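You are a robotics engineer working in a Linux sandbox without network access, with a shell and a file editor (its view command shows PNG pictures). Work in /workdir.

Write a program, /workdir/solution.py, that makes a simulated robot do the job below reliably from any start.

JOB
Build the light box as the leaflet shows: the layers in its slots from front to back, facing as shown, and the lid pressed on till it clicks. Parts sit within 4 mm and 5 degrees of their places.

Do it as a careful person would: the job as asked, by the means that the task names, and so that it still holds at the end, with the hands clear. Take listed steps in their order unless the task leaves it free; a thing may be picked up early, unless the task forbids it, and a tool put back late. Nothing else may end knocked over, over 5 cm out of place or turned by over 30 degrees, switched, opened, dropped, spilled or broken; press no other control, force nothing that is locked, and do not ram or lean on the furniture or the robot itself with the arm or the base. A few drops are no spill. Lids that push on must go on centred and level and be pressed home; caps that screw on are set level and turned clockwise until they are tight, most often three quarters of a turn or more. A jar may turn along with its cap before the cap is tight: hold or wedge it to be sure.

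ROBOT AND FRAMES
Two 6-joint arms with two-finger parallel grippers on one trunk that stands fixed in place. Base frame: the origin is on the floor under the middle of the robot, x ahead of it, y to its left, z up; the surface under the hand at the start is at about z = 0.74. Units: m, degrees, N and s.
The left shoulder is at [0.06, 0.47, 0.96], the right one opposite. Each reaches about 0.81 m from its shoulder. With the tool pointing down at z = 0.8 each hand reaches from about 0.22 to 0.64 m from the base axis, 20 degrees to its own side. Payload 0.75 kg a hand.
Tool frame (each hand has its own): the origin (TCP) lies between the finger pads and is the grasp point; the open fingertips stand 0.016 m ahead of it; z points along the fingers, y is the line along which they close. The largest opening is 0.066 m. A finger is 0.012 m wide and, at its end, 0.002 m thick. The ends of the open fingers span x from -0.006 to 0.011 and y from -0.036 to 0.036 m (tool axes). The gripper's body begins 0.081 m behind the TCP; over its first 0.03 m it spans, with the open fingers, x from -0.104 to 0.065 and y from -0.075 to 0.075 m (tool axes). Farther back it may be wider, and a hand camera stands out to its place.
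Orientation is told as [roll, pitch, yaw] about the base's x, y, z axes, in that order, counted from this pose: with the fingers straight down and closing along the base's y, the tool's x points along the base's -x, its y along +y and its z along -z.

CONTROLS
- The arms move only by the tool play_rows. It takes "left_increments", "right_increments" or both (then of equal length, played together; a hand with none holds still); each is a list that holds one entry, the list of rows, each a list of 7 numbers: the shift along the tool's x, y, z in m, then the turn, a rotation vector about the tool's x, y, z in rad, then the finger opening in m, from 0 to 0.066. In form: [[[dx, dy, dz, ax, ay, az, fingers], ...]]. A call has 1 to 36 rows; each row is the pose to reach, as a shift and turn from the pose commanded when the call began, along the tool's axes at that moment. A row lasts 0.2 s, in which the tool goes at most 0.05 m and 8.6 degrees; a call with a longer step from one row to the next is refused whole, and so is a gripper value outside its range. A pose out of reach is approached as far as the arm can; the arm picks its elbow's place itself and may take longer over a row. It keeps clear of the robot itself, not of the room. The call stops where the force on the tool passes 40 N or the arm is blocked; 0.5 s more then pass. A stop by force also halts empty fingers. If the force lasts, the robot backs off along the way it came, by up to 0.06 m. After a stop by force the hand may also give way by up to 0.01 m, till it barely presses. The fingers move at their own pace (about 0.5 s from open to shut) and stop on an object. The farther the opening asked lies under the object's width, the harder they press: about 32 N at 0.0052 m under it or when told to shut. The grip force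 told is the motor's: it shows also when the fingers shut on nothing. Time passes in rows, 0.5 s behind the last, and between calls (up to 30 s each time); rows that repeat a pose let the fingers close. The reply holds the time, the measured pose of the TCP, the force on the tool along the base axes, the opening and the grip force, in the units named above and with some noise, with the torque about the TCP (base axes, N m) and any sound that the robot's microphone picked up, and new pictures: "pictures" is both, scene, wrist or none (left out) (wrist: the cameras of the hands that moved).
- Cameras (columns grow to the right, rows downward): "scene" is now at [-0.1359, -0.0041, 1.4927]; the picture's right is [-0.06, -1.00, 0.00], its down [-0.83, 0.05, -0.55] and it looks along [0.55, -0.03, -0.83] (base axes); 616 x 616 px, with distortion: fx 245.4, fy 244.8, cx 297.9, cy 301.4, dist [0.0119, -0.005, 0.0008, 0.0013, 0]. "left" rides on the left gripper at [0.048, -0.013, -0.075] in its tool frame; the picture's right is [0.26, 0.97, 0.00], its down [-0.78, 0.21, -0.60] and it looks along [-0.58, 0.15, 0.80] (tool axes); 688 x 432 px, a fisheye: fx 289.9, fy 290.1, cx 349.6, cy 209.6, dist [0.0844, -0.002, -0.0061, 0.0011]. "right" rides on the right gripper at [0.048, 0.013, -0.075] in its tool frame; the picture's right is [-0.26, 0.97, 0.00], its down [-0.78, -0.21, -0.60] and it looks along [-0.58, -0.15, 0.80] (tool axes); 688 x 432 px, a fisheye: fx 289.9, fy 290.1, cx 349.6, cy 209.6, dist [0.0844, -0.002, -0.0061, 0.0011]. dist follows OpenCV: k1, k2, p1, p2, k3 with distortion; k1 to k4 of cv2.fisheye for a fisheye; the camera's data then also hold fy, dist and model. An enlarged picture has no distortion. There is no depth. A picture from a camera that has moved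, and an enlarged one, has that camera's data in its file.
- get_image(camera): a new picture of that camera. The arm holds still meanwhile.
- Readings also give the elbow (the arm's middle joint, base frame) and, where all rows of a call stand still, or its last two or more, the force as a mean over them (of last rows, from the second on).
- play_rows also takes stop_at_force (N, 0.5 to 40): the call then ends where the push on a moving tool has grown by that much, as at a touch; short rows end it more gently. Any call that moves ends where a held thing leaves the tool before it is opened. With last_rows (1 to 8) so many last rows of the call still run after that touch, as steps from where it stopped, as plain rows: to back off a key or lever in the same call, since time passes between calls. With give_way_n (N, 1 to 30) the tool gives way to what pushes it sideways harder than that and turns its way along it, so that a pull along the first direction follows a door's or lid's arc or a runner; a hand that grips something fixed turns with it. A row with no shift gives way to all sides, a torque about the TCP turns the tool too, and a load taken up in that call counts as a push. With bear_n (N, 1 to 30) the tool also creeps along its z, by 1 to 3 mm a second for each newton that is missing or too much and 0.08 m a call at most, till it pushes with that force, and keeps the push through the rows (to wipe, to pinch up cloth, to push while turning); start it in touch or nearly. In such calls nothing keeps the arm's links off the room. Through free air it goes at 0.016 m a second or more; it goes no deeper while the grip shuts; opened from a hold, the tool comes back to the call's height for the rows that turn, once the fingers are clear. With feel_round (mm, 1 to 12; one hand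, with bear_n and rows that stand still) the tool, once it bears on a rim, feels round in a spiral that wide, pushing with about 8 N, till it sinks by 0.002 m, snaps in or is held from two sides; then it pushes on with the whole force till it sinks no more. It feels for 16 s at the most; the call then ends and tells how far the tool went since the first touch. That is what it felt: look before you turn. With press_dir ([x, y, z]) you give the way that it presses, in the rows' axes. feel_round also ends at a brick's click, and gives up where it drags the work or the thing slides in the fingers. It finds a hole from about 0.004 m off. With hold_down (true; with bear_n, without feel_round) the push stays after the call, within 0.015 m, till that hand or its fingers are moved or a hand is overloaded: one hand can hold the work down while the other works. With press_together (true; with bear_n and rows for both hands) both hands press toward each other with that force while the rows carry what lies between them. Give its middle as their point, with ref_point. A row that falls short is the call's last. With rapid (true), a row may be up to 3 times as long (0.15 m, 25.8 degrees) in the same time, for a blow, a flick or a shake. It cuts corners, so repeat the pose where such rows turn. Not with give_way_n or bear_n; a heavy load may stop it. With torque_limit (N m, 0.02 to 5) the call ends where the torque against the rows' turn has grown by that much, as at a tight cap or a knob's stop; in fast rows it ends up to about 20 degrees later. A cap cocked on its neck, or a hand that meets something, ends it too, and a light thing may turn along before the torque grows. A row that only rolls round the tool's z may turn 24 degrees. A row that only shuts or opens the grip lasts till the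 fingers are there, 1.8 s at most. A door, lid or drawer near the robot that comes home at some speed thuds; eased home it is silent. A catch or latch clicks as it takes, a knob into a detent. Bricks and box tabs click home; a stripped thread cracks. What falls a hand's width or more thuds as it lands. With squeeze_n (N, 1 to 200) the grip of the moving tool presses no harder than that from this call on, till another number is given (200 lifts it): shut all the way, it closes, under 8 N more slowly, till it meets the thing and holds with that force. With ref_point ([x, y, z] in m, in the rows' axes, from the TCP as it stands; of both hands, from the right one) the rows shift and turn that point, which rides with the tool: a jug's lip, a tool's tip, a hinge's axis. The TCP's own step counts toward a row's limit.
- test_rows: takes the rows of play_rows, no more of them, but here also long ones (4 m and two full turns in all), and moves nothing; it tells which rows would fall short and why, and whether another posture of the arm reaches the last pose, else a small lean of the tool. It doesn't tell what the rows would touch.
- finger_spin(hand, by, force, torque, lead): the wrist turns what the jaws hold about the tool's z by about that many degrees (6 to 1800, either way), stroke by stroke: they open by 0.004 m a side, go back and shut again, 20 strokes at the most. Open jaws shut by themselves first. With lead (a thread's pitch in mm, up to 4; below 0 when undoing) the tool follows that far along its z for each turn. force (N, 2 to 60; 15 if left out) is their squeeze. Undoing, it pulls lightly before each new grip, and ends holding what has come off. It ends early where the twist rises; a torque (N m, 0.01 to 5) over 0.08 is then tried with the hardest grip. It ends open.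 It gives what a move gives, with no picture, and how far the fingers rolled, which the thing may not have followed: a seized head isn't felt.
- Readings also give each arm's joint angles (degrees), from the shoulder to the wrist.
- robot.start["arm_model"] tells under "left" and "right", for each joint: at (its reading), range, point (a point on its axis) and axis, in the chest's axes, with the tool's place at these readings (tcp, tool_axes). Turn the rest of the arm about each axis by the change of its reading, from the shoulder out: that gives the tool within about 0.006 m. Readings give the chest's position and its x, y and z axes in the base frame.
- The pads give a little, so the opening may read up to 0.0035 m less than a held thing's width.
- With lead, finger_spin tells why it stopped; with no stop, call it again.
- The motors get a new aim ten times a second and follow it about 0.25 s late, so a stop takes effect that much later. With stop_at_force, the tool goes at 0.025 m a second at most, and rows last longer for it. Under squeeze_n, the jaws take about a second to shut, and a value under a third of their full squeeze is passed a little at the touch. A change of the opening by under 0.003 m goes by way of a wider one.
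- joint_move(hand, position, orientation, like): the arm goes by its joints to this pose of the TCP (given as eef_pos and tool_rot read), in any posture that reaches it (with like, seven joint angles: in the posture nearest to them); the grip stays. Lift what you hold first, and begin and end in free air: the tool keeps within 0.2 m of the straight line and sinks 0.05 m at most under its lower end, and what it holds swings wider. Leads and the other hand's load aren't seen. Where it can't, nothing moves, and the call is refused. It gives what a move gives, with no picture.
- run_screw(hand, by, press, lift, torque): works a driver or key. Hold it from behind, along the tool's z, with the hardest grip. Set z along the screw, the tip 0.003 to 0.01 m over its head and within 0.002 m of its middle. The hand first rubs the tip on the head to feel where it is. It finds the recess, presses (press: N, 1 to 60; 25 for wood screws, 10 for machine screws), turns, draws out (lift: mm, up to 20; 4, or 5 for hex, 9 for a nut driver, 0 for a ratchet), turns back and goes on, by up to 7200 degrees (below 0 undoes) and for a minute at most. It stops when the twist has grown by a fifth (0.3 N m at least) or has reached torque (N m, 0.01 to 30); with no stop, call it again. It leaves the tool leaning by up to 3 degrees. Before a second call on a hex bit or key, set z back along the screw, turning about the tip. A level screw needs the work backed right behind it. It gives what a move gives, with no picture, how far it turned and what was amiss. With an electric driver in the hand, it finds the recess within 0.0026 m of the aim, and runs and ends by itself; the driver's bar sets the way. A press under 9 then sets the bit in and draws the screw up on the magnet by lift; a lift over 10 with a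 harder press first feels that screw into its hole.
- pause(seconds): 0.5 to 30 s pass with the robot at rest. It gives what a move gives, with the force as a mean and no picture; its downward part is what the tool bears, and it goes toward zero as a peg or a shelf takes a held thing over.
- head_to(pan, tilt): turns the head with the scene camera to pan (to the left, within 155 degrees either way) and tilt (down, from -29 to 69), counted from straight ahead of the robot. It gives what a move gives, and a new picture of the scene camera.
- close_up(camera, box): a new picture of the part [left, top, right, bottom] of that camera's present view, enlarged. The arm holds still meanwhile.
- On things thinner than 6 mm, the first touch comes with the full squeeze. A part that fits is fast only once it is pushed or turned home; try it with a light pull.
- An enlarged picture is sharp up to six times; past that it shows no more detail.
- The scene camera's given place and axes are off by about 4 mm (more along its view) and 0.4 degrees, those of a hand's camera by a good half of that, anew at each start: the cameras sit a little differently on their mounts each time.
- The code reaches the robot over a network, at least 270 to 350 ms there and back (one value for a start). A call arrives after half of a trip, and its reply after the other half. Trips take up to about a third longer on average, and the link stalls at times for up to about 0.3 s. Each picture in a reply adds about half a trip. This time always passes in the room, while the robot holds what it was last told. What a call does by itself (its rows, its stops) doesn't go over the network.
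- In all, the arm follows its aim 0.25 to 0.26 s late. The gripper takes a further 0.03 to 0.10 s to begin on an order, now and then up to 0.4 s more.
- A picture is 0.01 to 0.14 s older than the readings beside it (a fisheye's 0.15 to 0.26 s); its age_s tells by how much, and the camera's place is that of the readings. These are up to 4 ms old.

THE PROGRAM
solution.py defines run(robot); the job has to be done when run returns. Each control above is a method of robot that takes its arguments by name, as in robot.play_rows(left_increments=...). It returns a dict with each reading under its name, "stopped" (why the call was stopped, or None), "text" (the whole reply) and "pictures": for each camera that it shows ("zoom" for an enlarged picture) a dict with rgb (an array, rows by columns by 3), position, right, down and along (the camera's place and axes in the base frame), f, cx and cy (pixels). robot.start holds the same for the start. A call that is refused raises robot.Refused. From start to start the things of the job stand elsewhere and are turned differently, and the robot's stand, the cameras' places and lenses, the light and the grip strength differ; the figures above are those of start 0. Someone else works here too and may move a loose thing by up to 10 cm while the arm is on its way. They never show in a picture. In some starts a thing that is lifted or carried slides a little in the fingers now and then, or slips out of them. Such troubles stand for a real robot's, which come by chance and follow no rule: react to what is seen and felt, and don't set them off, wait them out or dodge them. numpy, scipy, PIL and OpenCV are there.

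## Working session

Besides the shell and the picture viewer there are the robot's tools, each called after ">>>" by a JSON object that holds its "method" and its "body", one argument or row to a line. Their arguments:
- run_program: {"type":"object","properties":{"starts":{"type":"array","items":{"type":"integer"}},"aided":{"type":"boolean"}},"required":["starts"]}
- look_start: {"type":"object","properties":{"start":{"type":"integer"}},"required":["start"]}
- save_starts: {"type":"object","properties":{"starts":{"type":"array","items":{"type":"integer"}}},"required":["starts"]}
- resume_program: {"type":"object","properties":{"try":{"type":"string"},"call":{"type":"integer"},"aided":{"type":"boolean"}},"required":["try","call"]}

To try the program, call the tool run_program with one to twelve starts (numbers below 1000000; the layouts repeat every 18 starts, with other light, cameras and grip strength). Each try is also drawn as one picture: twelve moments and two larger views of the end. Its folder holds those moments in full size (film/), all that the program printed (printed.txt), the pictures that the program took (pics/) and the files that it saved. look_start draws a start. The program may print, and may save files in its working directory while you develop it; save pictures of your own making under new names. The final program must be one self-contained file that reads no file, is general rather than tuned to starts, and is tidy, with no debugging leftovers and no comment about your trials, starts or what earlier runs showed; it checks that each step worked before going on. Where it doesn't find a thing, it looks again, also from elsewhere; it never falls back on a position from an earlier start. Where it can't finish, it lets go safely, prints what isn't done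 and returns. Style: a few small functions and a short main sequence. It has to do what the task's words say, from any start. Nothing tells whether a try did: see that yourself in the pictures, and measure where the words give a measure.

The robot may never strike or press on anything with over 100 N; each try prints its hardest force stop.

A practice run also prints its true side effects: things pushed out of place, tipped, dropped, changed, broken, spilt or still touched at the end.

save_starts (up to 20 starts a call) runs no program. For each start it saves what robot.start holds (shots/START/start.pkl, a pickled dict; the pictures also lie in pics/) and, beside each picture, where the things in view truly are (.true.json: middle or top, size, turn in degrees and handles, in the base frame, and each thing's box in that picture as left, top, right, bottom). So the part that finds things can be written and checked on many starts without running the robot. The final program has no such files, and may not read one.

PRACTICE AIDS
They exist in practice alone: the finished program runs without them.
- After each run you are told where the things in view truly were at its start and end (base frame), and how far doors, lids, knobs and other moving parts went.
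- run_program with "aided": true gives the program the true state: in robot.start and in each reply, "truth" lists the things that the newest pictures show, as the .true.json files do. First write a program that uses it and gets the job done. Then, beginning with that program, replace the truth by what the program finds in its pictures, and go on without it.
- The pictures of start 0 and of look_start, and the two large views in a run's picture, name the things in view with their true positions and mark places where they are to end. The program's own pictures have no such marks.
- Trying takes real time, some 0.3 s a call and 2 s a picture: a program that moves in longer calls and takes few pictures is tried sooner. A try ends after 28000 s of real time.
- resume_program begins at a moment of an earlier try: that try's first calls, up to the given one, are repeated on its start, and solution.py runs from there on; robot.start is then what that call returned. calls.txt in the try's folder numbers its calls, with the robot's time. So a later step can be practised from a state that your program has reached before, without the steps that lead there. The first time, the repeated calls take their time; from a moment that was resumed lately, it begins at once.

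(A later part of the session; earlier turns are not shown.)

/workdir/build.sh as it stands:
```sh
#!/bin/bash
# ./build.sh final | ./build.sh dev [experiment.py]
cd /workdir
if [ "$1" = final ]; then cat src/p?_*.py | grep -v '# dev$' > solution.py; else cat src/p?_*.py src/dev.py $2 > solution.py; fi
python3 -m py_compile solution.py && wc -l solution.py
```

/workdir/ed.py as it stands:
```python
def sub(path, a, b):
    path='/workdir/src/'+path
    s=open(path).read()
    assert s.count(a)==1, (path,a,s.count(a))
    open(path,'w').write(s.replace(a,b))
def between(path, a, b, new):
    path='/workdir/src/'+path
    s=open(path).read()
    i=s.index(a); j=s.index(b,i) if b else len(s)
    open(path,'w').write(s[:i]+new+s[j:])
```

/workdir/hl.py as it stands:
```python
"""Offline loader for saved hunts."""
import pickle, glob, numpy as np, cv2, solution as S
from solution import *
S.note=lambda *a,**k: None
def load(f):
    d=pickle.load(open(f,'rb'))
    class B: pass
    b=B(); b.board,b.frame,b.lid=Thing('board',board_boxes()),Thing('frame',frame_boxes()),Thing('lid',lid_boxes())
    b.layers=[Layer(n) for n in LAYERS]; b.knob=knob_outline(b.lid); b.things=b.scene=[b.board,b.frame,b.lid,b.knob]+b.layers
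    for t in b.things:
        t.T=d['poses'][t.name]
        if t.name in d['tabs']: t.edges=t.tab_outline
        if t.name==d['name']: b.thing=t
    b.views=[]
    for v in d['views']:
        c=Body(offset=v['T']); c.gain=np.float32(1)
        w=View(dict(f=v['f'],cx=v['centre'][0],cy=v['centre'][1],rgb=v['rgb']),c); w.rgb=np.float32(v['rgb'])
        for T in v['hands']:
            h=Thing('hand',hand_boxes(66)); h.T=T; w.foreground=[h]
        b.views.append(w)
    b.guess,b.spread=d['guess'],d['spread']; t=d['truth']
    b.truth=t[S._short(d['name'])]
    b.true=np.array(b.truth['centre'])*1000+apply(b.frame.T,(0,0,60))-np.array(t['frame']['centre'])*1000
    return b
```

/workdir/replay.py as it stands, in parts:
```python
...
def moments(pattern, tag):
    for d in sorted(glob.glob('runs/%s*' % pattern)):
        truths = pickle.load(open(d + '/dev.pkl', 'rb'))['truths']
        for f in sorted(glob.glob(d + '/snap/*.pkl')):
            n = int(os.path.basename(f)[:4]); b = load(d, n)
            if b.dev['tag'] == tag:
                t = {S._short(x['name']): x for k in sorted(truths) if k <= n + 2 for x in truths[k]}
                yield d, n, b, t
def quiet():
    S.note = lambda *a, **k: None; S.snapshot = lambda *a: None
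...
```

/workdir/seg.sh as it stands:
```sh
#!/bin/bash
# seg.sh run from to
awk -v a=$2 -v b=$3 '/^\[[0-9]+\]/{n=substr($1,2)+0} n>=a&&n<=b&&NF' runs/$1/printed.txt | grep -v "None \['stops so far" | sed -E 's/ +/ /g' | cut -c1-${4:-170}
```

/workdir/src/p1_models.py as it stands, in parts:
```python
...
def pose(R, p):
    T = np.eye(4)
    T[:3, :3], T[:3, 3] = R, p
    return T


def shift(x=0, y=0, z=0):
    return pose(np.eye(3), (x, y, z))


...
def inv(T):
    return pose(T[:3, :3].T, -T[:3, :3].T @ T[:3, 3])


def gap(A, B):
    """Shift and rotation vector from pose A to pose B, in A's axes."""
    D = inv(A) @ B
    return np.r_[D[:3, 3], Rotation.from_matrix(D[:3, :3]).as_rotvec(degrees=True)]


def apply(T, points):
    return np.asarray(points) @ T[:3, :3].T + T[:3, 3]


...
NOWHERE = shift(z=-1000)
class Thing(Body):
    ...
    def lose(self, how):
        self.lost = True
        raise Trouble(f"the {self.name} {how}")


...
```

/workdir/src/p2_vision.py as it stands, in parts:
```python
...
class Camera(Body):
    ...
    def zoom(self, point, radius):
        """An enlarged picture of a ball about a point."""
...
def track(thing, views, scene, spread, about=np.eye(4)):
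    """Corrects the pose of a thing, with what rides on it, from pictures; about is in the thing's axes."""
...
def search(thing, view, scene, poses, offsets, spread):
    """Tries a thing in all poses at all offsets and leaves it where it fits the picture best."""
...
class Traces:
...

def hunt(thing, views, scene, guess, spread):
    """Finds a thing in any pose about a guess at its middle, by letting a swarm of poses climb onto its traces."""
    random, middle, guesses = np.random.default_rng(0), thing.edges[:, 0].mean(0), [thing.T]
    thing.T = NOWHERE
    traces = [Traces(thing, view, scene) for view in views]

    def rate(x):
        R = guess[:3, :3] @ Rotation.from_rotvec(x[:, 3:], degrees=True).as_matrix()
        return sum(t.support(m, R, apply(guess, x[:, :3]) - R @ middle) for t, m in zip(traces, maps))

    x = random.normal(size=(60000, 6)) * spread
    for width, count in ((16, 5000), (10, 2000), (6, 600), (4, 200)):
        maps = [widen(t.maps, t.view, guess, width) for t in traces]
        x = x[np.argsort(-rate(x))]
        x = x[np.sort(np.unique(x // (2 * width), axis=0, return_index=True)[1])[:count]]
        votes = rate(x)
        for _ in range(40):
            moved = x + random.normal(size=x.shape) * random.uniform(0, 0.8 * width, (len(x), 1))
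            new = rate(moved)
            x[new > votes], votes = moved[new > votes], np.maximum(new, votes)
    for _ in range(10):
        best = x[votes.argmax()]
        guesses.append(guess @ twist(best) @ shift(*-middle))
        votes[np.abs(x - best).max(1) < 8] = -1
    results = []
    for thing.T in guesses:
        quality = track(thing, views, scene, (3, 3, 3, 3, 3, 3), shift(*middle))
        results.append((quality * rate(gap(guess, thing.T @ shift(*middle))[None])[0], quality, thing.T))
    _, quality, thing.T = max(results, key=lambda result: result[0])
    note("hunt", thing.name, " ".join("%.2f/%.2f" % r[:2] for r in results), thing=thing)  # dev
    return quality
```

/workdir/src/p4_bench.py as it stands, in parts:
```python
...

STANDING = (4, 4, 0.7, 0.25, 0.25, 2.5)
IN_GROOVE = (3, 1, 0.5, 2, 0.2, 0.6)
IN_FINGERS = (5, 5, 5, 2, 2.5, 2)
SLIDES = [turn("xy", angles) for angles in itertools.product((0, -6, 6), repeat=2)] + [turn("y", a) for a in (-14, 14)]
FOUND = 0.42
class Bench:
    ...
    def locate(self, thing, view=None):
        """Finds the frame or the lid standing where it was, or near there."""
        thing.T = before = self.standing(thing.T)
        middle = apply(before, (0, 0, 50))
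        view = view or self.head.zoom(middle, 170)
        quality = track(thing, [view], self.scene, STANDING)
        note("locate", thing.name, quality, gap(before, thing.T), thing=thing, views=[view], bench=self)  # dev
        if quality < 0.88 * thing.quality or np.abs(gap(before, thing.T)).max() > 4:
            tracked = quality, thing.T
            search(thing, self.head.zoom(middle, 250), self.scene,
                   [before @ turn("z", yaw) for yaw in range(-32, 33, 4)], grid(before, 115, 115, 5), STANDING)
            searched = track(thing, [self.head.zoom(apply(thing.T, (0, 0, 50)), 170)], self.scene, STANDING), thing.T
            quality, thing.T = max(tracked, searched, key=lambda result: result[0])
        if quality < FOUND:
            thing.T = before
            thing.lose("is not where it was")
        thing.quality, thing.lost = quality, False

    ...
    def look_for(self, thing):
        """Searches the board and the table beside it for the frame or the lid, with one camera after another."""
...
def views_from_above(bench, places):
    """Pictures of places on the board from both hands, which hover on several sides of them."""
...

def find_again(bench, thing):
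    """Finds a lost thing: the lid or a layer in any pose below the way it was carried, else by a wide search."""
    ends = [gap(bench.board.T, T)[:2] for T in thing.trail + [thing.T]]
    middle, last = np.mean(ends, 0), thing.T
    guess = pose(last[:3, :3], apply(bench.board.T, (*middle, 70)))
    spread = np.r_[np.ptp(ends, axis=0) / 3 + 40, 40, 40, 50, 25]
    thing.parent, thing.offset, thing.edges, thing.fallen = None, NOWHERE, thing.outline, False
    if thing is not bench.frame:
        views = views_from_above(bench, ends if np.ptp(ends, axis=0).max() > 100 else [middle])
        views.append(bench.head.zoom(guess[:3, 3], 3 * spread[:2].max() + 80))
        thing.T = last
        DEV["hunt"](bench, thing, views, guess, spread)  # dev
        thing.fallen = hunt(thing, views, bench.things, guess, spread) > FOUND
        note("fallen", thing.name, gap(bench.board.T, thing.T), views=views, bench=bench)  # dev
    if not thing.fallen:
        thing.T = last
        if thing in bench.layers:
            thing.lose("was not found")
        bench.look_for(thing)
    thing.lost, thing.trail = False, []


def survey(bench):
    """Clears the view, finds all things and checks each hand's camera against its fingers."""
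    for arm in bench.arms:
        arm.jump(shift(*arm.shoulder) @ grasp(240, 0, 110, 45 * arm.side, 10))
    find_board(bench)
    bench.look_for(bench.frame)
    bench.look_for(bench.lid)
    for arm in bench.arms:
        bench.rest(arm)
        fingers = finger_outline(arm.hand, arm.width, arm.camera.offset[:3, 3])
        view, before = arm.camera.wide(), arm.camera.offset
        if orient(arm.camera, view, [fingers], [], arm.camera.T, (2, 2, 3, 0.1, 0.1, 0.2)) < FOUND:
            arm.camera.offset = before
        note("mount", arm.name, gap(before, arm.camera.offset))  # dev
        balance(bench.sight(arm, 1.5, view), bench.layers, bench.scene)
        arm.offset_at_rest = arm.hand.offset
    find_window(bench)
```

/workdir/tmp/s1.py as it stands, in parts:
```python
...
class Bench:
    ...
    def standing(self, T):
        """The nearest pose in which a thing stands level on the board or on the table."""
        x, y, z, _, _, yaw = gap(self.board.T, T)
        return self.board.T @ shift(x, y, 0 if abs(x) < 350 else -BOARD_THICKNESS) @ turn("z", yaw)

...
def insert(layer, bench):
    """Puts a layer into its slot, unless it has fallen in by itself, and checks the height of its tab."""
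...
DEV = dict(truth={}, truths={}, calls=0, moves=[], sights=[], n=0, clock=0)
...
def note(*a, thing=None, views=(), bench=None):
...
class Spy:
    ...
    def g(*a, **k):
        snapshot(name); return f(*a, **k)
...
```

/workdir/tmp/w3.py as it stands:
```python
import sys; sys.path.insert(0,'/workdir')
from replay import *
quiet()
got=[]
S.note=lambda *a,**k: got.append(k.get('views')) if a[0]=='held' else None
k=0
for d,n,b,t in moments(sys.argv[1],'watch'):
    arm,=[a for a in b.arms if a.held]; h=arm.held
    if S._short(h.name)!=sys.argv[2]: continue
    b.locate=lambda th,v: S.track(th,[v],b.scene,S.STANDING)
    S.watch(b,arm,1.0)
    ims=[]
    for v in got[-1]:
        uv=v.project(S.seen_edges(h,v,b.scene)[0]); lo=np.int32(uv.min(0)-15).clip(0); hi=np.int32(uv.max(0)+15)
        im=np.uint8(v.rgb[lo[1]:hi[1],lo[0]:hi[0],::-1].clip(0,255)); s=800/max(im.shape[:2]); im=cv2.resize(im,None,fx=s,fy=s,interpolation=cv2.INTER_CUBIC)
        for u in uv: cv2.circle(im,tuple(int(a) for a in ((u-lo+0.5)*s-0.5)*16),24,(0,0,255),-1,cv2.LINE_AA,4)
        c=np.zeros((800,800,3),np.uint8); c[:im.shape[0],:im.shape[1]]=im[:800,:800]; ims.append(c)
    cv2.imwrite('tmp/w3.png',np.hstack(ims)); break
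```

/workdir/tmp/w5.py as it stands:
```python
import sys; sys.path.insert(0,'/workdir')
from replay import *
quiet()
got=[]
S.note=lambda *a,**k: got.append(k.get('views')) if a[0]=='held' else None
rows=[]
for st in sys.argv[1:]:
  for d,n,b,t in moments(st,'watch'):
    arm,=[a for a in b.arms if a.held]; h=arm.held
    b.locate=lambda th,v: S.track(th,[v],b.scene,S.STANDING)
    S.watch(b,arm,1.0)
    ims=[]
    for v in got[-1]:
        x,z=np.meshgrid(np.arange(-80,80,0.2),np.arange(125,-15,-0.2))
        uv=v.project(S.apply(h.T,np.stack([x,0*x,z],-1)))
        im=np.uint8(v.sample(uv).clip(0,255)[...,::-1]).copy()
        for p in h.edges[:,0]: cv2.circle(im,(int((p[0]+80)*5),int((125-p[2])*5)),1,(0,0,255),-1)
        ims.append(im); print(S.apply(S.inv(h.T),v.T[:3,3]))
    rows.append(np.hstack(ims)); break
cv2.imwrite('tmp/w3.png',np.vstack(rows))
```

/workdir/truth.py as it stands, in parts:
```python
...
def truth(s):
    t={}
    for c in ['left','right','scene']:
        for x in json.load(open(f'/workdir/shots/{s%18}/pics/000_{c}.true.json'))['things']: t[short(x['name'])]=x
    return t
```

```bash
cd /workdir && ./seg.sh 016_start90 70 100 200; python3 tmp/w5.py 016_start90
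```

```text
[70] sight left [0.59] [-2.6 -8.1 -2.7 -3.3 1.4 2.5] change [-0.1 -0.5 -1.3 0.2 0.2 0.3]
[72] settle 1 [0.3 0.5 0.1]
[73] took clear pane 1.1 [ 0.4 -0.3 0.2 0.3 0.1 0. ] | est-true [-4.1 1.1 5.6] yaw -88.4 -89.0 tilt 1
[78] locate frame 0.49 [-0.2 -1. -0. -0.2 0. 0. ] | est-true [-5.6 0.4 5.2] yaw -89.1 -89.0 tilt 0
[78] sight right [0.58] [-2.9 8.8 -9.4 -0.9 -2.6 0.2] change [ 2.1 3. -2.7 -0.5 0.4 1. ]
[78] held clear pane 0.51 [ 1.1 3.4 -6.9 1.3 0.2 0. ] in frame [ 4.8 -43.8 139.2 1.2 -0.1 0.1] | est-true [-7. 0. 6.] yaw -89.0 -89.0 tilt 0
[81] locate frame 0.51 [ 0. -0.5 0.1 -0.3 -0. -0. ] | est-true [-5.9 0.5 5.3] yaw -89.1 -89.0 tilt 0
[81] sight right [0.56] [ -3.6 9.7 -10.2 -0.9 -2.5 0.3] change [-0.7 0.9 -0.7 0. 0.1 0.1]
[81] held clear pane 0.49 [-1.1 0.9 -0.9 0.1 -0.7 0.4] in frame [ -2.8 -41.8 126.9 -0.1 0.7 0.3] | est-true [-7. -0. 5.9] yaw -88.8 -89.0 tilt 2
[82] settle 1 [0.9 0.4 1.7]
[83] settle 1 [0.1 0.7 0.2]
[86] locate frame 0.52 [ 0.3 1.5 -0.5 0.1 -0.1 -0.3] | est-true [-4.8 0.2 4.7] yaw -89.4 -89.0 tilt 0
[86] sight right [0.63] [-0.9 6.6 -8.2 -0.9 -2.8 -0.1] change [ 2.7 -3.2 1.8 -0. -0.2 -0.3]
[86] held clear pane 0.5 [-0.2 -0.9 -1.8 0.5 0. -0.4] in frame [ 0.2 -40.1 108.6 0. 0.1 0. ] | est-true [-6. 0.7 4.8] yaw -89.4 -90.0 tilt 2
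[86] entered [-68.8 1.4 93.2 69.2 1.6 93. ]
[87] slide [-0.6 0.4 88.2 -0.2 0.1 0.2] [6.7, -8.0, 0.1]
[88] slide [ 1.3 -0.3 71. -0.2 -0.3 -0.2] [1.0, -0.5, 3.5]
[89] slide [ 0.4 0. 49.8 -0.1 -0.3 0.2] [1.3, 0.2, 3.1]
[90] slide [ 1.1 -0.8 28.5 -0.1 -0.2 0.1] [-0.7, -0.1, 3.6]
[91] slide [ 1.3 -1.8 5.5 -0.2 -0.1 -0. ] [-0.8, -0.2, 5.3]
[95] locate frame 0.55 [-0.1 -0.4 -0.4 -0. -0.1 0.3] | est-true [-5.1 0.4 4.8] yaw -89.1 -89.0 tilt 0
[95] sight right [0.61] [-0.3 7.5 -9.3 -0.9 -2.8 0. ] change [ 0.6 1. -1.1 -0. -0. 0.1]
[95] seated clear pane 0.7 [ 0.7 -0.2 -2.5 0. 0.1 0. ] | est-true [-4.9 -0.1 2.3] yaw -89.0 -89.0 tilt 0
[95] snapshot insert
[95] === layer black layer right 0 22.0
[99] look black layer 0.95 | est-true [-0.6 0.3 5.7] yaw -88.2 -88.0 tilt 1
[100] sight right [0.63] [ -3.7 1.2 -10.6 0.2 -2.8 -0.4] change [-3.5 -6.4 -1.3 1.1 0. -0.5]
[ -27.3 -440.9  606.9]
[ 413.6 -110.4  195.5]
```

View /workdir/tmp/w3.png

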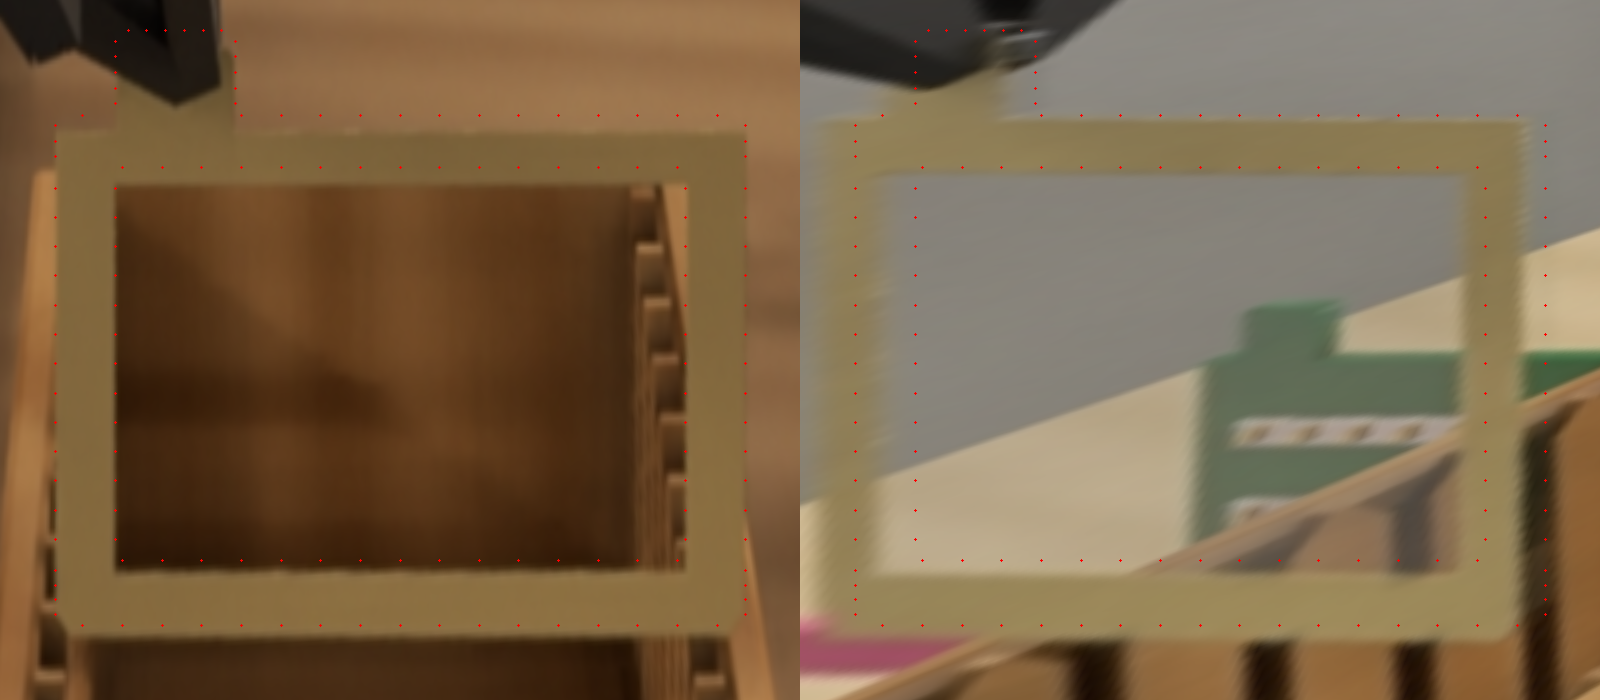

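```bash
cd /workdir && sed -e 's/if S._short(h.name)!=sys.argv\[2\]: continue/if n!=int(sys.argv[2]): continue/; s/S.watch(b,arm,1.0)/S.watch(b,arm,0.5)/' tmp/w3.py > tmp/w6.py && sed -i "s/^S.note=.*/S.note=lambda *a,**k: (got.append(k.get('views')) if a[0]=='held' else None, print(a))/" tmp/w6.py && python3 tmp/w6.py 016_start90 79
```

```text
('sight', 'right', [0.51], array([-4.4, -0.4, -5.9, -1.5, -2.8, -0.2]), 'change', array([-1.3, -9.3,  3.4, -0.6, -0.1, -0.4]))
('choose', 'clear pane', [0.54, 0.5, 0.42, 0.36, 0.22, 0.27, 0.43, 0.29, 0.41, 0.16, 0.24])
('held', 'clear pane', 0.538503885269165, array([-3.2, -6.7, -7.4, -0.6, -0.5,  0.8]), 'in frame', array([ -2. , -40.6, 119.8,  -0.8,   0.5,   0.5]))
```

View /workdir/tmp/w3.png

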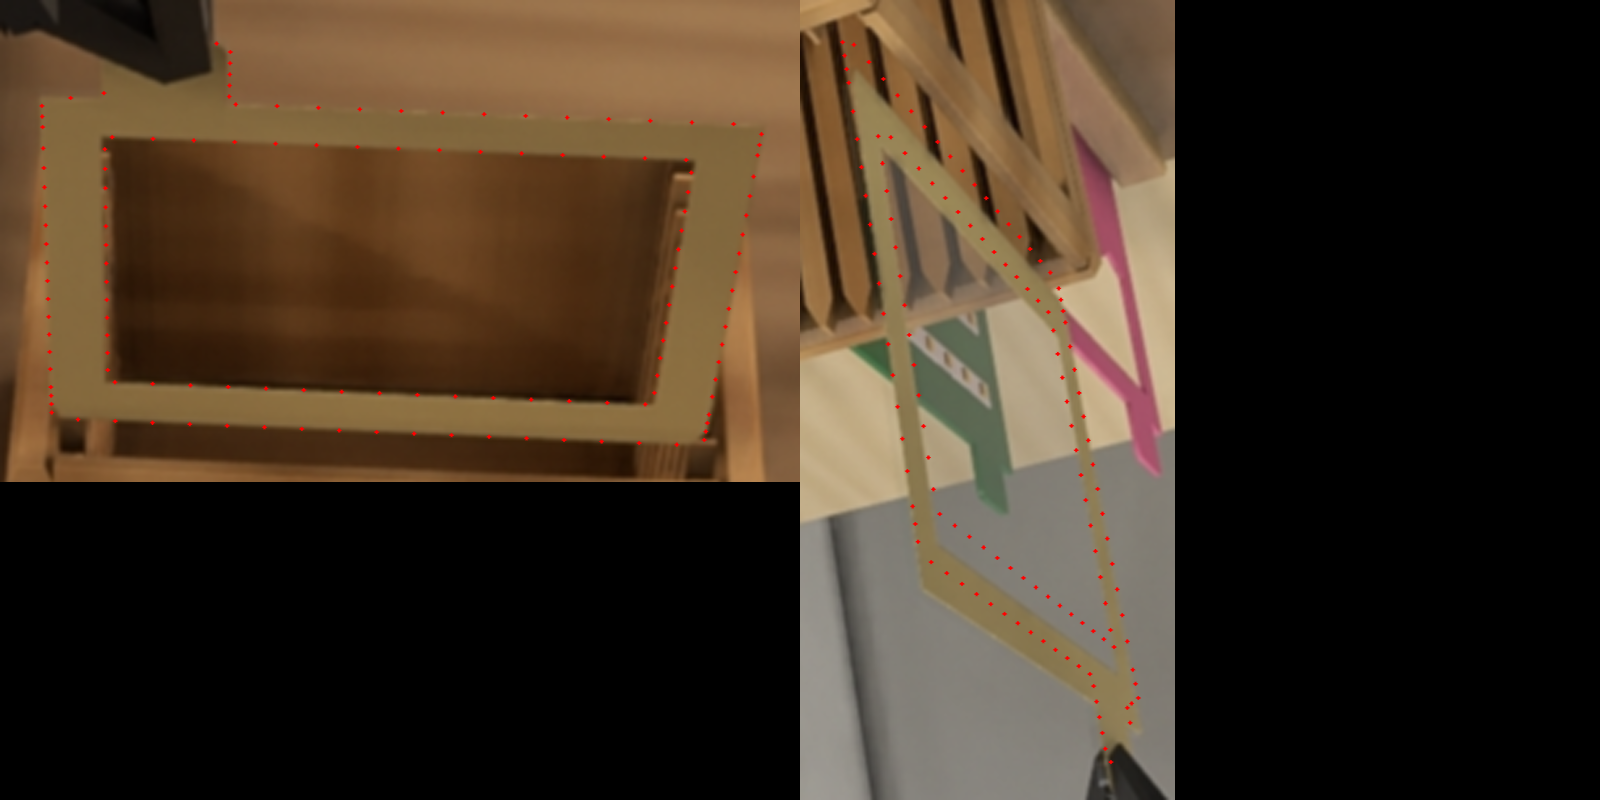

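```bash
cd /workdir && cat > tmp/fl.py <<'EOF'
import sys; sys.path.insert(0,'/workdir')
from replay import *
quiet()
import collections
R=collections.defaultdict(list)
for d,n,b,t in moments(sys.argv[1],'watch'):
    arm,=[a for a in b.arms if a.held]; h=arm.held
    try: v=b.head.zoom(b.frame.T[:3,3],100)
    except IndexError: continue
    T0=b.frame.T; res=[]
    for T,sp in ((b.standing(T0),(1,1,0.5,0.2,0.2,0.6)),(b.standing(T0),S.STANDING),(T0,S.STANDING)):
        b.frame.T=T; q=S.track(b.frame,[v],b.scene,sp); res.append((q,S.gap(T0,b.frame.T)[:2]))
    alt=[]
    for dy in (-10,-6,6,10):
        b.frame.T=T0@S.shift(y=dy); q=S.track(b.frame,[v],b.scene,(2,2,0.7,0.25,0.25,1)); g=S.gap(T0,b.frame.T)
        if abs(g[1])>3: alt.append(q)
    R[d].append((res[0][0],res[0][0]-max(alt+[0])))
    if max(abs(r[1]).max() for r in res)>2.2: print(d[5:],n,h.name,[('%.2f'%q,g) for q,g in res],flush=True)
for d,v in R.items():
    v=np.array(v); print(d[5:],'q min %.2f mean %.2f'%(v[:,0].min(),v[:,0].mean()),'margin',np.round(np.sort(v[:,1])[:5]*100),'at',np.argsort(v[:,1])[:5])
EOF
(OMP_NUM_THREADS=1 python3 tmp/fl.py 016_start1 > tmp/o1.txt &); OMP_NUM_THREADS=1 python3 tmp/fl.py 016_start9; cat tmp/o1.txt
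```

```text
016_start90 79 clear pane [('0.55', array([-0. , -0.1])), ('0.54', array([0., 0.])), ('0.52', array([0.1, 3.7]))]
016_start90 114 black layer [('0.56', array([-0. , -0.1])), ('0.55', array([0.1, 3. ])), ('0.55', array([0.1, 3.1]))]
016_start90 381 lid [('0.55', array([-0.2, -1.4])), ('0.55', array([-0.1,  2.4])), ('0.56', array([-0.1, -0.3]))]
016_start92 383 lid [('0.54', array([-0.1, -0.3])), ('0.58', array([-0. ,  2.9])), ('0.57', array([0.1, 2.7]))]
016_start93 383 lid [('0.58', array([0.1, 2.1])), ('0.59', array([0.1, 2.1])), ('0.58', array([-0. ,  2.7]))]
016_start95 377 lid [('0.57', array([-0.2, -0.2])), ('0.58', array([-0.2,  2.7])), ('0.58', array([-0.2,  2.7]))]
016_start95 381 lid [('0.58', array([0.1, 0.2])), ('0.60', array([ 0.2, -3.1])), ('0.59', array([ 0.2, -0.6]))]
016_start95 389 lid [('0.60', array([ 0.1, -0.4])), ('0.62', array([-0. ,  2.8])), ('0.62', array([-0. ,  2.8]))]
016_start97 419 lid [('0.59', array([-0.1,  0.1])), ('0.60', array([-0.1, -0.2])), ('0.61', array([-0.1, -2.4]))]
016_start90 q min 0.49 mean 0.59 margin [-5. -2. -2.  0.  0.] at [30  4 28 31  2]
016_start92 q min 0.54 mean 0.60 margin [-4. -3.  1.  5.  5.] at [27 29  4  3 17]
016_start93 q min 0.54 mean 0.60 margin [0. 1. 1. 1. 2.] at [ 1  5  4 28  2]
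016_start94 q min 0.53 mean 0.61 margin [0. 1. 2. 3. 4.] at [ 8  2  1 28  3]
016_start95 q min 0.57 mean 0.60 margin [-3. -2. -0.  1.  2.] at [28 29  5  3 27]
016_start97 q min 0.51 mean 0.62 margin [-3. -2. -1.  0.  1.] at [30 29  5  4  3]
016_start100 388 lid [('0.59', array([-0.1, -0.4])), ('0.60', array([-0.1,  2.2])), ('0.59', array([-0.2, -0. ]))]
016_start102 387 lid [('0.57', array([-0.1, -0.5])), ('0.59', array([0. , 2.9])), ('0.57', array([-0.1,  0.2]))]
016_start102 393 lid [('0.61', array([ 0., -1.])), ('0.60', array([0.3, 3.2])), ('0.59', array([0.1, 0.3]))]
016_start103 120 black layer [('0.58', array([ 0. , -2.3])), ('0.58', array([ 0. , -2.5])), ('0.57', array([ 0.1, -0.3]))]
016_start103 155 blue layer [('0.60', array([ 0. , -0.3])), ('0.60', array([0. , 2.5])), ('0.62', array([0. , 0.4]))]
016_start103 377 lid [('0.57', array([0.1, 2.2])), ('0.56', array([0.1, 2.3])), ('0.57', array([-0. , -0.1]))]
016_start104 374 lid [('0.47', array([-0.5, -0. ])), ('0.47', array([-0.9,  3.3])), ('0.48', array([-0.7,  0.4]))]
016_start104 382 lid [('0.54', array([0. , 0.1])), ('0.54', array([ 0.1, -0.1])), ('0.58', array([ 0.8, -3. ]))]
016_start107 400 lid [('0.56', array([-0. ,  0.1])), ('0.57', array([-1. ,  3.6])), ('0.57', array([-1. ,  3.5]))]
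016_start100 q min 0.54 mean 0.62 margin [-1. -1. -0.  2.  2.] at [28 29  4  6  9]
016_start102 q min 0.57 mean 0.63 margin [-2. -0.  1.  5.  5.] at [27 29 28  5  3]
016_start103 q min 0.52 mean 0.60 margin [-1. -1. -1. -1.  2.] at [27 29  4  8  3]
016_start104 q min 0.47 mean 0.58 margin [-4. -1.  0.  8.  8.] at [28 29 27 19 20]
016_start107 q min 0.43 mean 0.57 margin [0. 3. 4. 7. 8.] at [28 29 27  8 20]
```

```bash
cd /workdir && python3 - <<'EOF'
from ed import *
sub('p4_bench.py','''STANDING = (4, 4, 0.7, 0.25, 0.25, 2.5)
''','''STANDING = (4, 4, 0.7, 0.25, 0.25, 2.5)
UNMOVED = (0.8, 0.8, 0.5, 0.2, 0.2, 0.5)
''')
sub('p4_bench.py','''        quality = track(thing, [view], self.scene, STANDING)
        note("locate"''','''        still, moved = [(track(thing, [view], self.scene, spread), thing.T) for spread in (UNMOVED, STANDING)]
        quality, thing.T = moved if moved[0] > still[0] + 0.05 else still
        note("locate"''')
EOF
./build.sh dev; ls runs/01[78]*/hunt/*; cat > tmp/h1.py <<'EOF'
import sys; sys.path.insert(0,'/workdir')
from hl import *
import time
for f in sorted(sum((glob.glob('runs/%s*/hunt/*.pkl'%a) for a in sys.argv[1:]),[])):
    b=load(f); t=b.thing; t0=time.time()
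    q=hunt(t,b.views,b.things,b.guess,b.spread)
    c=apply(t.T,(0,0,25 if t is b.lid else 59.5))
    print(f[5:],t.name,'q %.2f'%q,'err',c-b.true,'tilt %.0f'%np.degrees(np.arccos(t.T[2,2])),b.truth['tilt'],'true',apply(inv(b.board.T),b.true),len(b.views),'%.0fs'%(time.time()-t0),flush=True)
EOF
```

```text
1415 solution.py
runs/017_start109/hunt/0135.pkl
runs/017_start109/hunt/0240.pkl
runs/017_start117/hunt/0064.pkl
runs/017_start117/hunt/0094.pkl
runs/018_start109/hunt/0140.pkl
runs/018_start109/hunt/0275.pkl
runs/018_start109/hunt/0368.pkl
runs/018_start109/hunt/0440.pkl
runs/018_start114/hunt/0104.pkl
runs/018_start114/hunt/0122.pkl
runs/018_start114/hunt/0140.pkl
runs/018_start114/hunt/0158.pkl
runs/018_start116/hunt/0051.pkl
runs/018_start116/hunt/0146.pkl
runs/018_start116/hunt/0374.pkl
runs/018_start119/hunt/0099.pkl
runs/018_start124/hunt/0053.pkl
runs/018_start124/hunt/0110.pkl
runs/018_start124/hunt/0124.pkl
runs/018_start124/hunt/0138.pkl
runs/018_start124/hunt/0152.pkl
```

```bash
cd /workdir && (OMP_NUM_THREADS=1 python3 tmp/h1.py 018_start12 018_start119 > tmp/o1.txt &); OMP_NUM_THREADS=1 timeout 560 python3 tmp/h1.py 017 018_start10 018_start114 018_start116; cat tmp/o1.txt
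```

```text
017_start109/hunt/0135.pkl black layer q 0.71 err [ 0.8 -0.   0.5] tilt 1 0 true [  33.7 -111.8   74.5] 5 20s
017_start109/hunt/0240.pkl pink layer q 0.88 err [ 0.4  0.  -0.2] tilt 23 24 true [-202.1  -68.2   68.7] 7 25s
017_start117/hunt/0064.pkl lid q 0.75 err [-0.1  0.  -0.4] tilt 179 180 true [ -22.9 -134.3   25.7] 7 26s
017_start117/hunt/0094.pkl lid q 0.60 err [-0.3 -0.2 -0.4] tilt 180 180 true [ -22.9 -134.9   26.3] 5 19s
018_start109/hunt/0140.pkl black layer q 0.83 err [-1.2  0.4 -0.1] tilt 10 10 true [  39.5 -109.6  156.5] 5 19s
018_start109/hunt/0275.pkl pink layer q 0.87 err [-0.6  0.7  0.4] tilt 26 27 true [-180.4  -66.4   66.9] 7 26s
018_start109/hunt/0368.pkl yellow layer q 0.84 err [ 1.8  1.1 -1.1] tilt 4 3 true [217.1  19.3  58.5] 3 13s
018_start109/hunt/0440.pkl white diffuser q 0.86 err [1.9 0.3 1.8] tilt 90 90 true [247.   15.5  14.4] 9 36s
018_start114/hunt/0104.pkl clear pane q 0.80 err [ 0.5 -0.  -0.8] tilt 90 90 true [ 28.  -59.1 121.1] 7 26s
018_start114/hunt/0122.pkl clear pane q 0.79 err [ 0.5  0.  -0.8] tilt 90 90 true [ 28.  -59.1 121.1] 7 30s
018_start114/hunt/0140.pkl clear pane q 0.79 err [ 0.4 -0.  -0.8] tilt 89 90 true [ 28.  -59.1 121.1] 7 26s
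018_start114/hunt/0158.pkl clear pane q 0.81 err [ 0.4 -0.  -0.6] tilt 89 90 true [ 28.  -59.1 121. ] 7 28s
018_start116/hunt/0051.pkl lid q 0.67 err [  0.6  -0.3 -19.6] tilt 179 0 true [-436.4  -42.6   17.2] 3 12s
018_start116/hunt/0146.pkl black layer q 0.86 err [-0.8 -0.3 -0.4] tilt 38 38 true [   1.7 -114.3  139.7] 4 16s
018_start116/hunt/0374.pkl yellow layer q 0.88 err [-0.9  0.   0.8] tilt 0 0 true [ -3.9 -62.   75.5] 3 12s
018_start119/hunt/0099.pkl clear pane q 0.71 err [ 1.1 -0.4  0.4] tilt 3 3 true [-219.1    0.7   58.5] 7 26s
018_start124/hunt/0053.pkl lid q 0.59 err [  2.1   0.3 -19.7] tilt 179 0 true [-432.   -42.5   17.2] 3 12s
018_start124/hunt/0110.pkl clear pane q 0.41 err [ 29.   -0.1 -37.2] tilt 109 0 true [   0.4 -119.9   74.8] 5 21s
018_start124/hunt/0124.pkl clear pane q 0.30 err [ 1.1  0.6 57.5] tilt 91 0 true [   0.4 -120.    74.8] 5 20s
018_start124/hunt/0138.pkl clear pane q 0.28 err [-0.9 -3.9 59.3] tilt 92 0 true [   0.4 -119.9   74.8] 5 20s
018_start124/hunt/0152.pkl clear pane q 0.24 err [  3.5 -79.3 -15.4] tilt 87 0 true [   0.4 -119.9   74.8] 5 20s
```

```bash
cd /workdir && python3 - <<'EOF'
from ed import *
sub('p2_vision.py','''def hunt(thing, views, scene, guess, spread):
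    """Finds a thing in any pose about a guess at its middle, by letting a swarm of poses climb onto its traces."""
    random, middle, guesses = np.random.default_rng(0), thing.edges[:, 0].mean(0), [thing.T]
''','''def hunt(thing, views, scene, guess, spread, likely):
    """Finds a thing in one of some likely poses, or lets a swarm of poses about a guess climb onto its traces."""
    random, middle, guesses = np.random.default_rng(0), thing.edges[:, 0].mean(0), list(likely)
''')
sub('p2_vision.py','''            moved = x + random.normal(size=x.shape) * random.uniform(0, 0.8 * width, (len(x), 1))
''','''            steps = random.normal(size=x.shape) * random.uniform(0, 0.8 * width, (len(x), 1))
            moved = np.clip(x + steps, -3 * spread, 3 * spread)
''')
sub('p2_vision.py','x = random.normal(size=(60000, 6)) * spread','x = np.clip(random.normal(size=(60000, 6)), -3, 3) * spread')
between('p4_bench.py','def find_again(','def survey(','''def find_again(bench, thing):
    """Finds a lost thing: the lid or a layer in any pose below the way it was carried, else by a wide search."""
    ends = [gap(bench.board.T, T)[:2] for T in thing.trail + [thing.T]]
    middle, last = np.mean(ends, 0), thing.T
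    guess = pose(last[:3, :3], apply(bench.board.T, (*middle, 70)))
    turns, likely = (22, 22, 40), [last]
    if thing in bench.layers:
        turns, likely = (40, 50, 25), [last, bench.board.T @ thing.groove, bench.frame.T @ thing.seat]
    spread = np.r_[np.ptp(ends, axis=0) / 3 + 40, 40, turns]
    thing.parent, thing.offset, thing.edges, thing.fallen = None, NOWHERE, thing.outline, False
    if thing is not bench.frame:
        views = views_from_above(bench, ends if np.ptp(ends, axis=0).max() > 100 else [middle])
        views.append(bench.head.zoom(guess[:3, 3], 3 * spread[:2].max() + 80))
        DEV["hunt"](bench, thing, views, guess, spread)  # dev
        thing.fallen = hunt(thing, views, bench.things, guess, spread, likely) > FOUND
        note("fallen", thing.name, gap(bench.board.T, thing.T), views=views, bench=bench)  # dev
    if not thing.fallen:
        thing.T = last
        if thing in bench.layers:
            thing.lose("was not found")
        bench.look_for(thing)
    thing.lost, thing.trail = False, []


''')
EOF
./build.sh dev; sed -i 's/b.guess,b.spread)/b.guess,np.r_[b.spread[:3],22,22,40] if t is b.lid else b.spread,[t.T]+([] if t is b.lid else [b.frame.T@t.seat]))/' tmp/h1.py
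sed -i 's/^import time/import time\nS.note=lambda *a,**k: print(a[2][:80])/' tmp/h1.py
(OMP_NUM_THREADS=1 python3 tmp/h1.py 018_start12 > tmp/o1.txt &); OMP_NUM_THREADS=1 timeout 560 python3 tmp/h1.py 017_start117 018_start116; sleep 10; cat tmp/o1.txt
```

```text
1418 solution.py
0.00/0.10 0.26/0.32 0.20/0.29 0.18/0.27 0.18/0.28 0.20/0.31 0.17/0.27 0.21/0.29 
017_start117/hunt/0064.pkl lid q 0.32 err [-11.6  10.8   6.7] tilt 8 180 true [ -22.9 -134.3   25.7] 7 27s
0.29/0.31 0.41/0.39 0.33/0.30 0.35/0.34 0.22/0.24 0.38/0.36 0.34/0.33 0.29/0.28 
017_start117/hunt/0094.pkl lid q 0.39 err [-0.4 -0.2 18.6] tilt 0 180 true [ -22.9 -134.9   26.3] 5 21s
0.03/0.18 0.37/0.69 0.13/0.33 0.06/0.22 0.25/0.48 0.37/0.69 0.35/0.65 0.05/0.21 
018_start116/hunt/0051.pkl lid q 0.69 err [ 0.5 -0.2 -0.7] tilt 1 0 true [-436.4  -42.6   17.2] 3 13s
-0.01/0.33 0.00/0.41 0.28/0.86 0.13/0.48 0.11/0.46 0.11/0.47 0.08/0.40 0.08/0.38
018_start116/hunt/0146.pkl black layer q 0.86 err [-0.9 -0.3 -0.2] tilt 38 38 true [   1.7 -114.3  139.7] 4 15s
-0.01/0.33 0.14/0.87 0.14/0.84 0.10/0.61 0.10/0.62 0.13/0.79 0.11/0.73 0.10/0.66
018_start116/hunt/0374.pkl yellow layer q 0.87 err [-0.9  0.   0.8] tilt 0 0 true [ -3.9 -62.   75.5] 3 11s
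0.03/0.16 0.29/0.60 0.28/0.59 0.28/0.60 0.27/0.58 0.12/0.32 0.14/0.35 0.28/0.59 
018_start124/hunt/0053.pkl lid q 0.60 err [ 1.8  0.3 -0.7] tilt 1 0 true [-432.   -42.5   17.2] 3 13s
0.00/0.32 0.10/0.57 0.06/0.27 0.07/0.24 0.06/0.28 0.10/0.33 0.11/0.35 0.08/0.25 
018_start124/hunt/0110.pkl clear pane q 0.35 err [ 28.7   0.  -46.2] tilt 100 0 true [   0.4 -119.9   74.8] 5 21s
-0.00/0.30 0.09/0.56 0.05/0.24 0.06/0.28 0.07/0.26 0.06/0.26 0.07/0.27 0.06/0.28
018_start124/hunt/0124.pkl clear pane q 0.30 err [-1.2 11.1 59.7] tilt 91 0 true [   0.4 -120.    74.8] 5 21s
0.00/0.31 0.08/0.59 0.06/0.26 0.09/0.26 0.08/0.25 0.08/0.25 0.07/0.25 0.07/0.25 
018_start124/hunt/0138.pkl clear pane q 0.26 err [-55.3 -21.2 -79.5] tilt 90 0 true [   0.4 -119.9   74.8] 5 19s
0.01/0.32 0.10/0.61 0.05/0.24 0.09/0.26 0.07/0.25 0.07/0.23 0.07/0.25 0.07/0.33 
018_start124/hunt/0152.pkl clear pane q 0.39 err [ -25.4  -22.7 -121.5] tilt 90 0 true [   0.4 -119.9   74.8] 5 20s
```

```bash
cd /workdir && python3 - <<'EOF'
from ed import *
sub('p2_vision.py','results.append((quality * rate(','results.append((quality ** 3 * rate(')
EOF
./build.sh dev
```

```text
1418 solution.py
```

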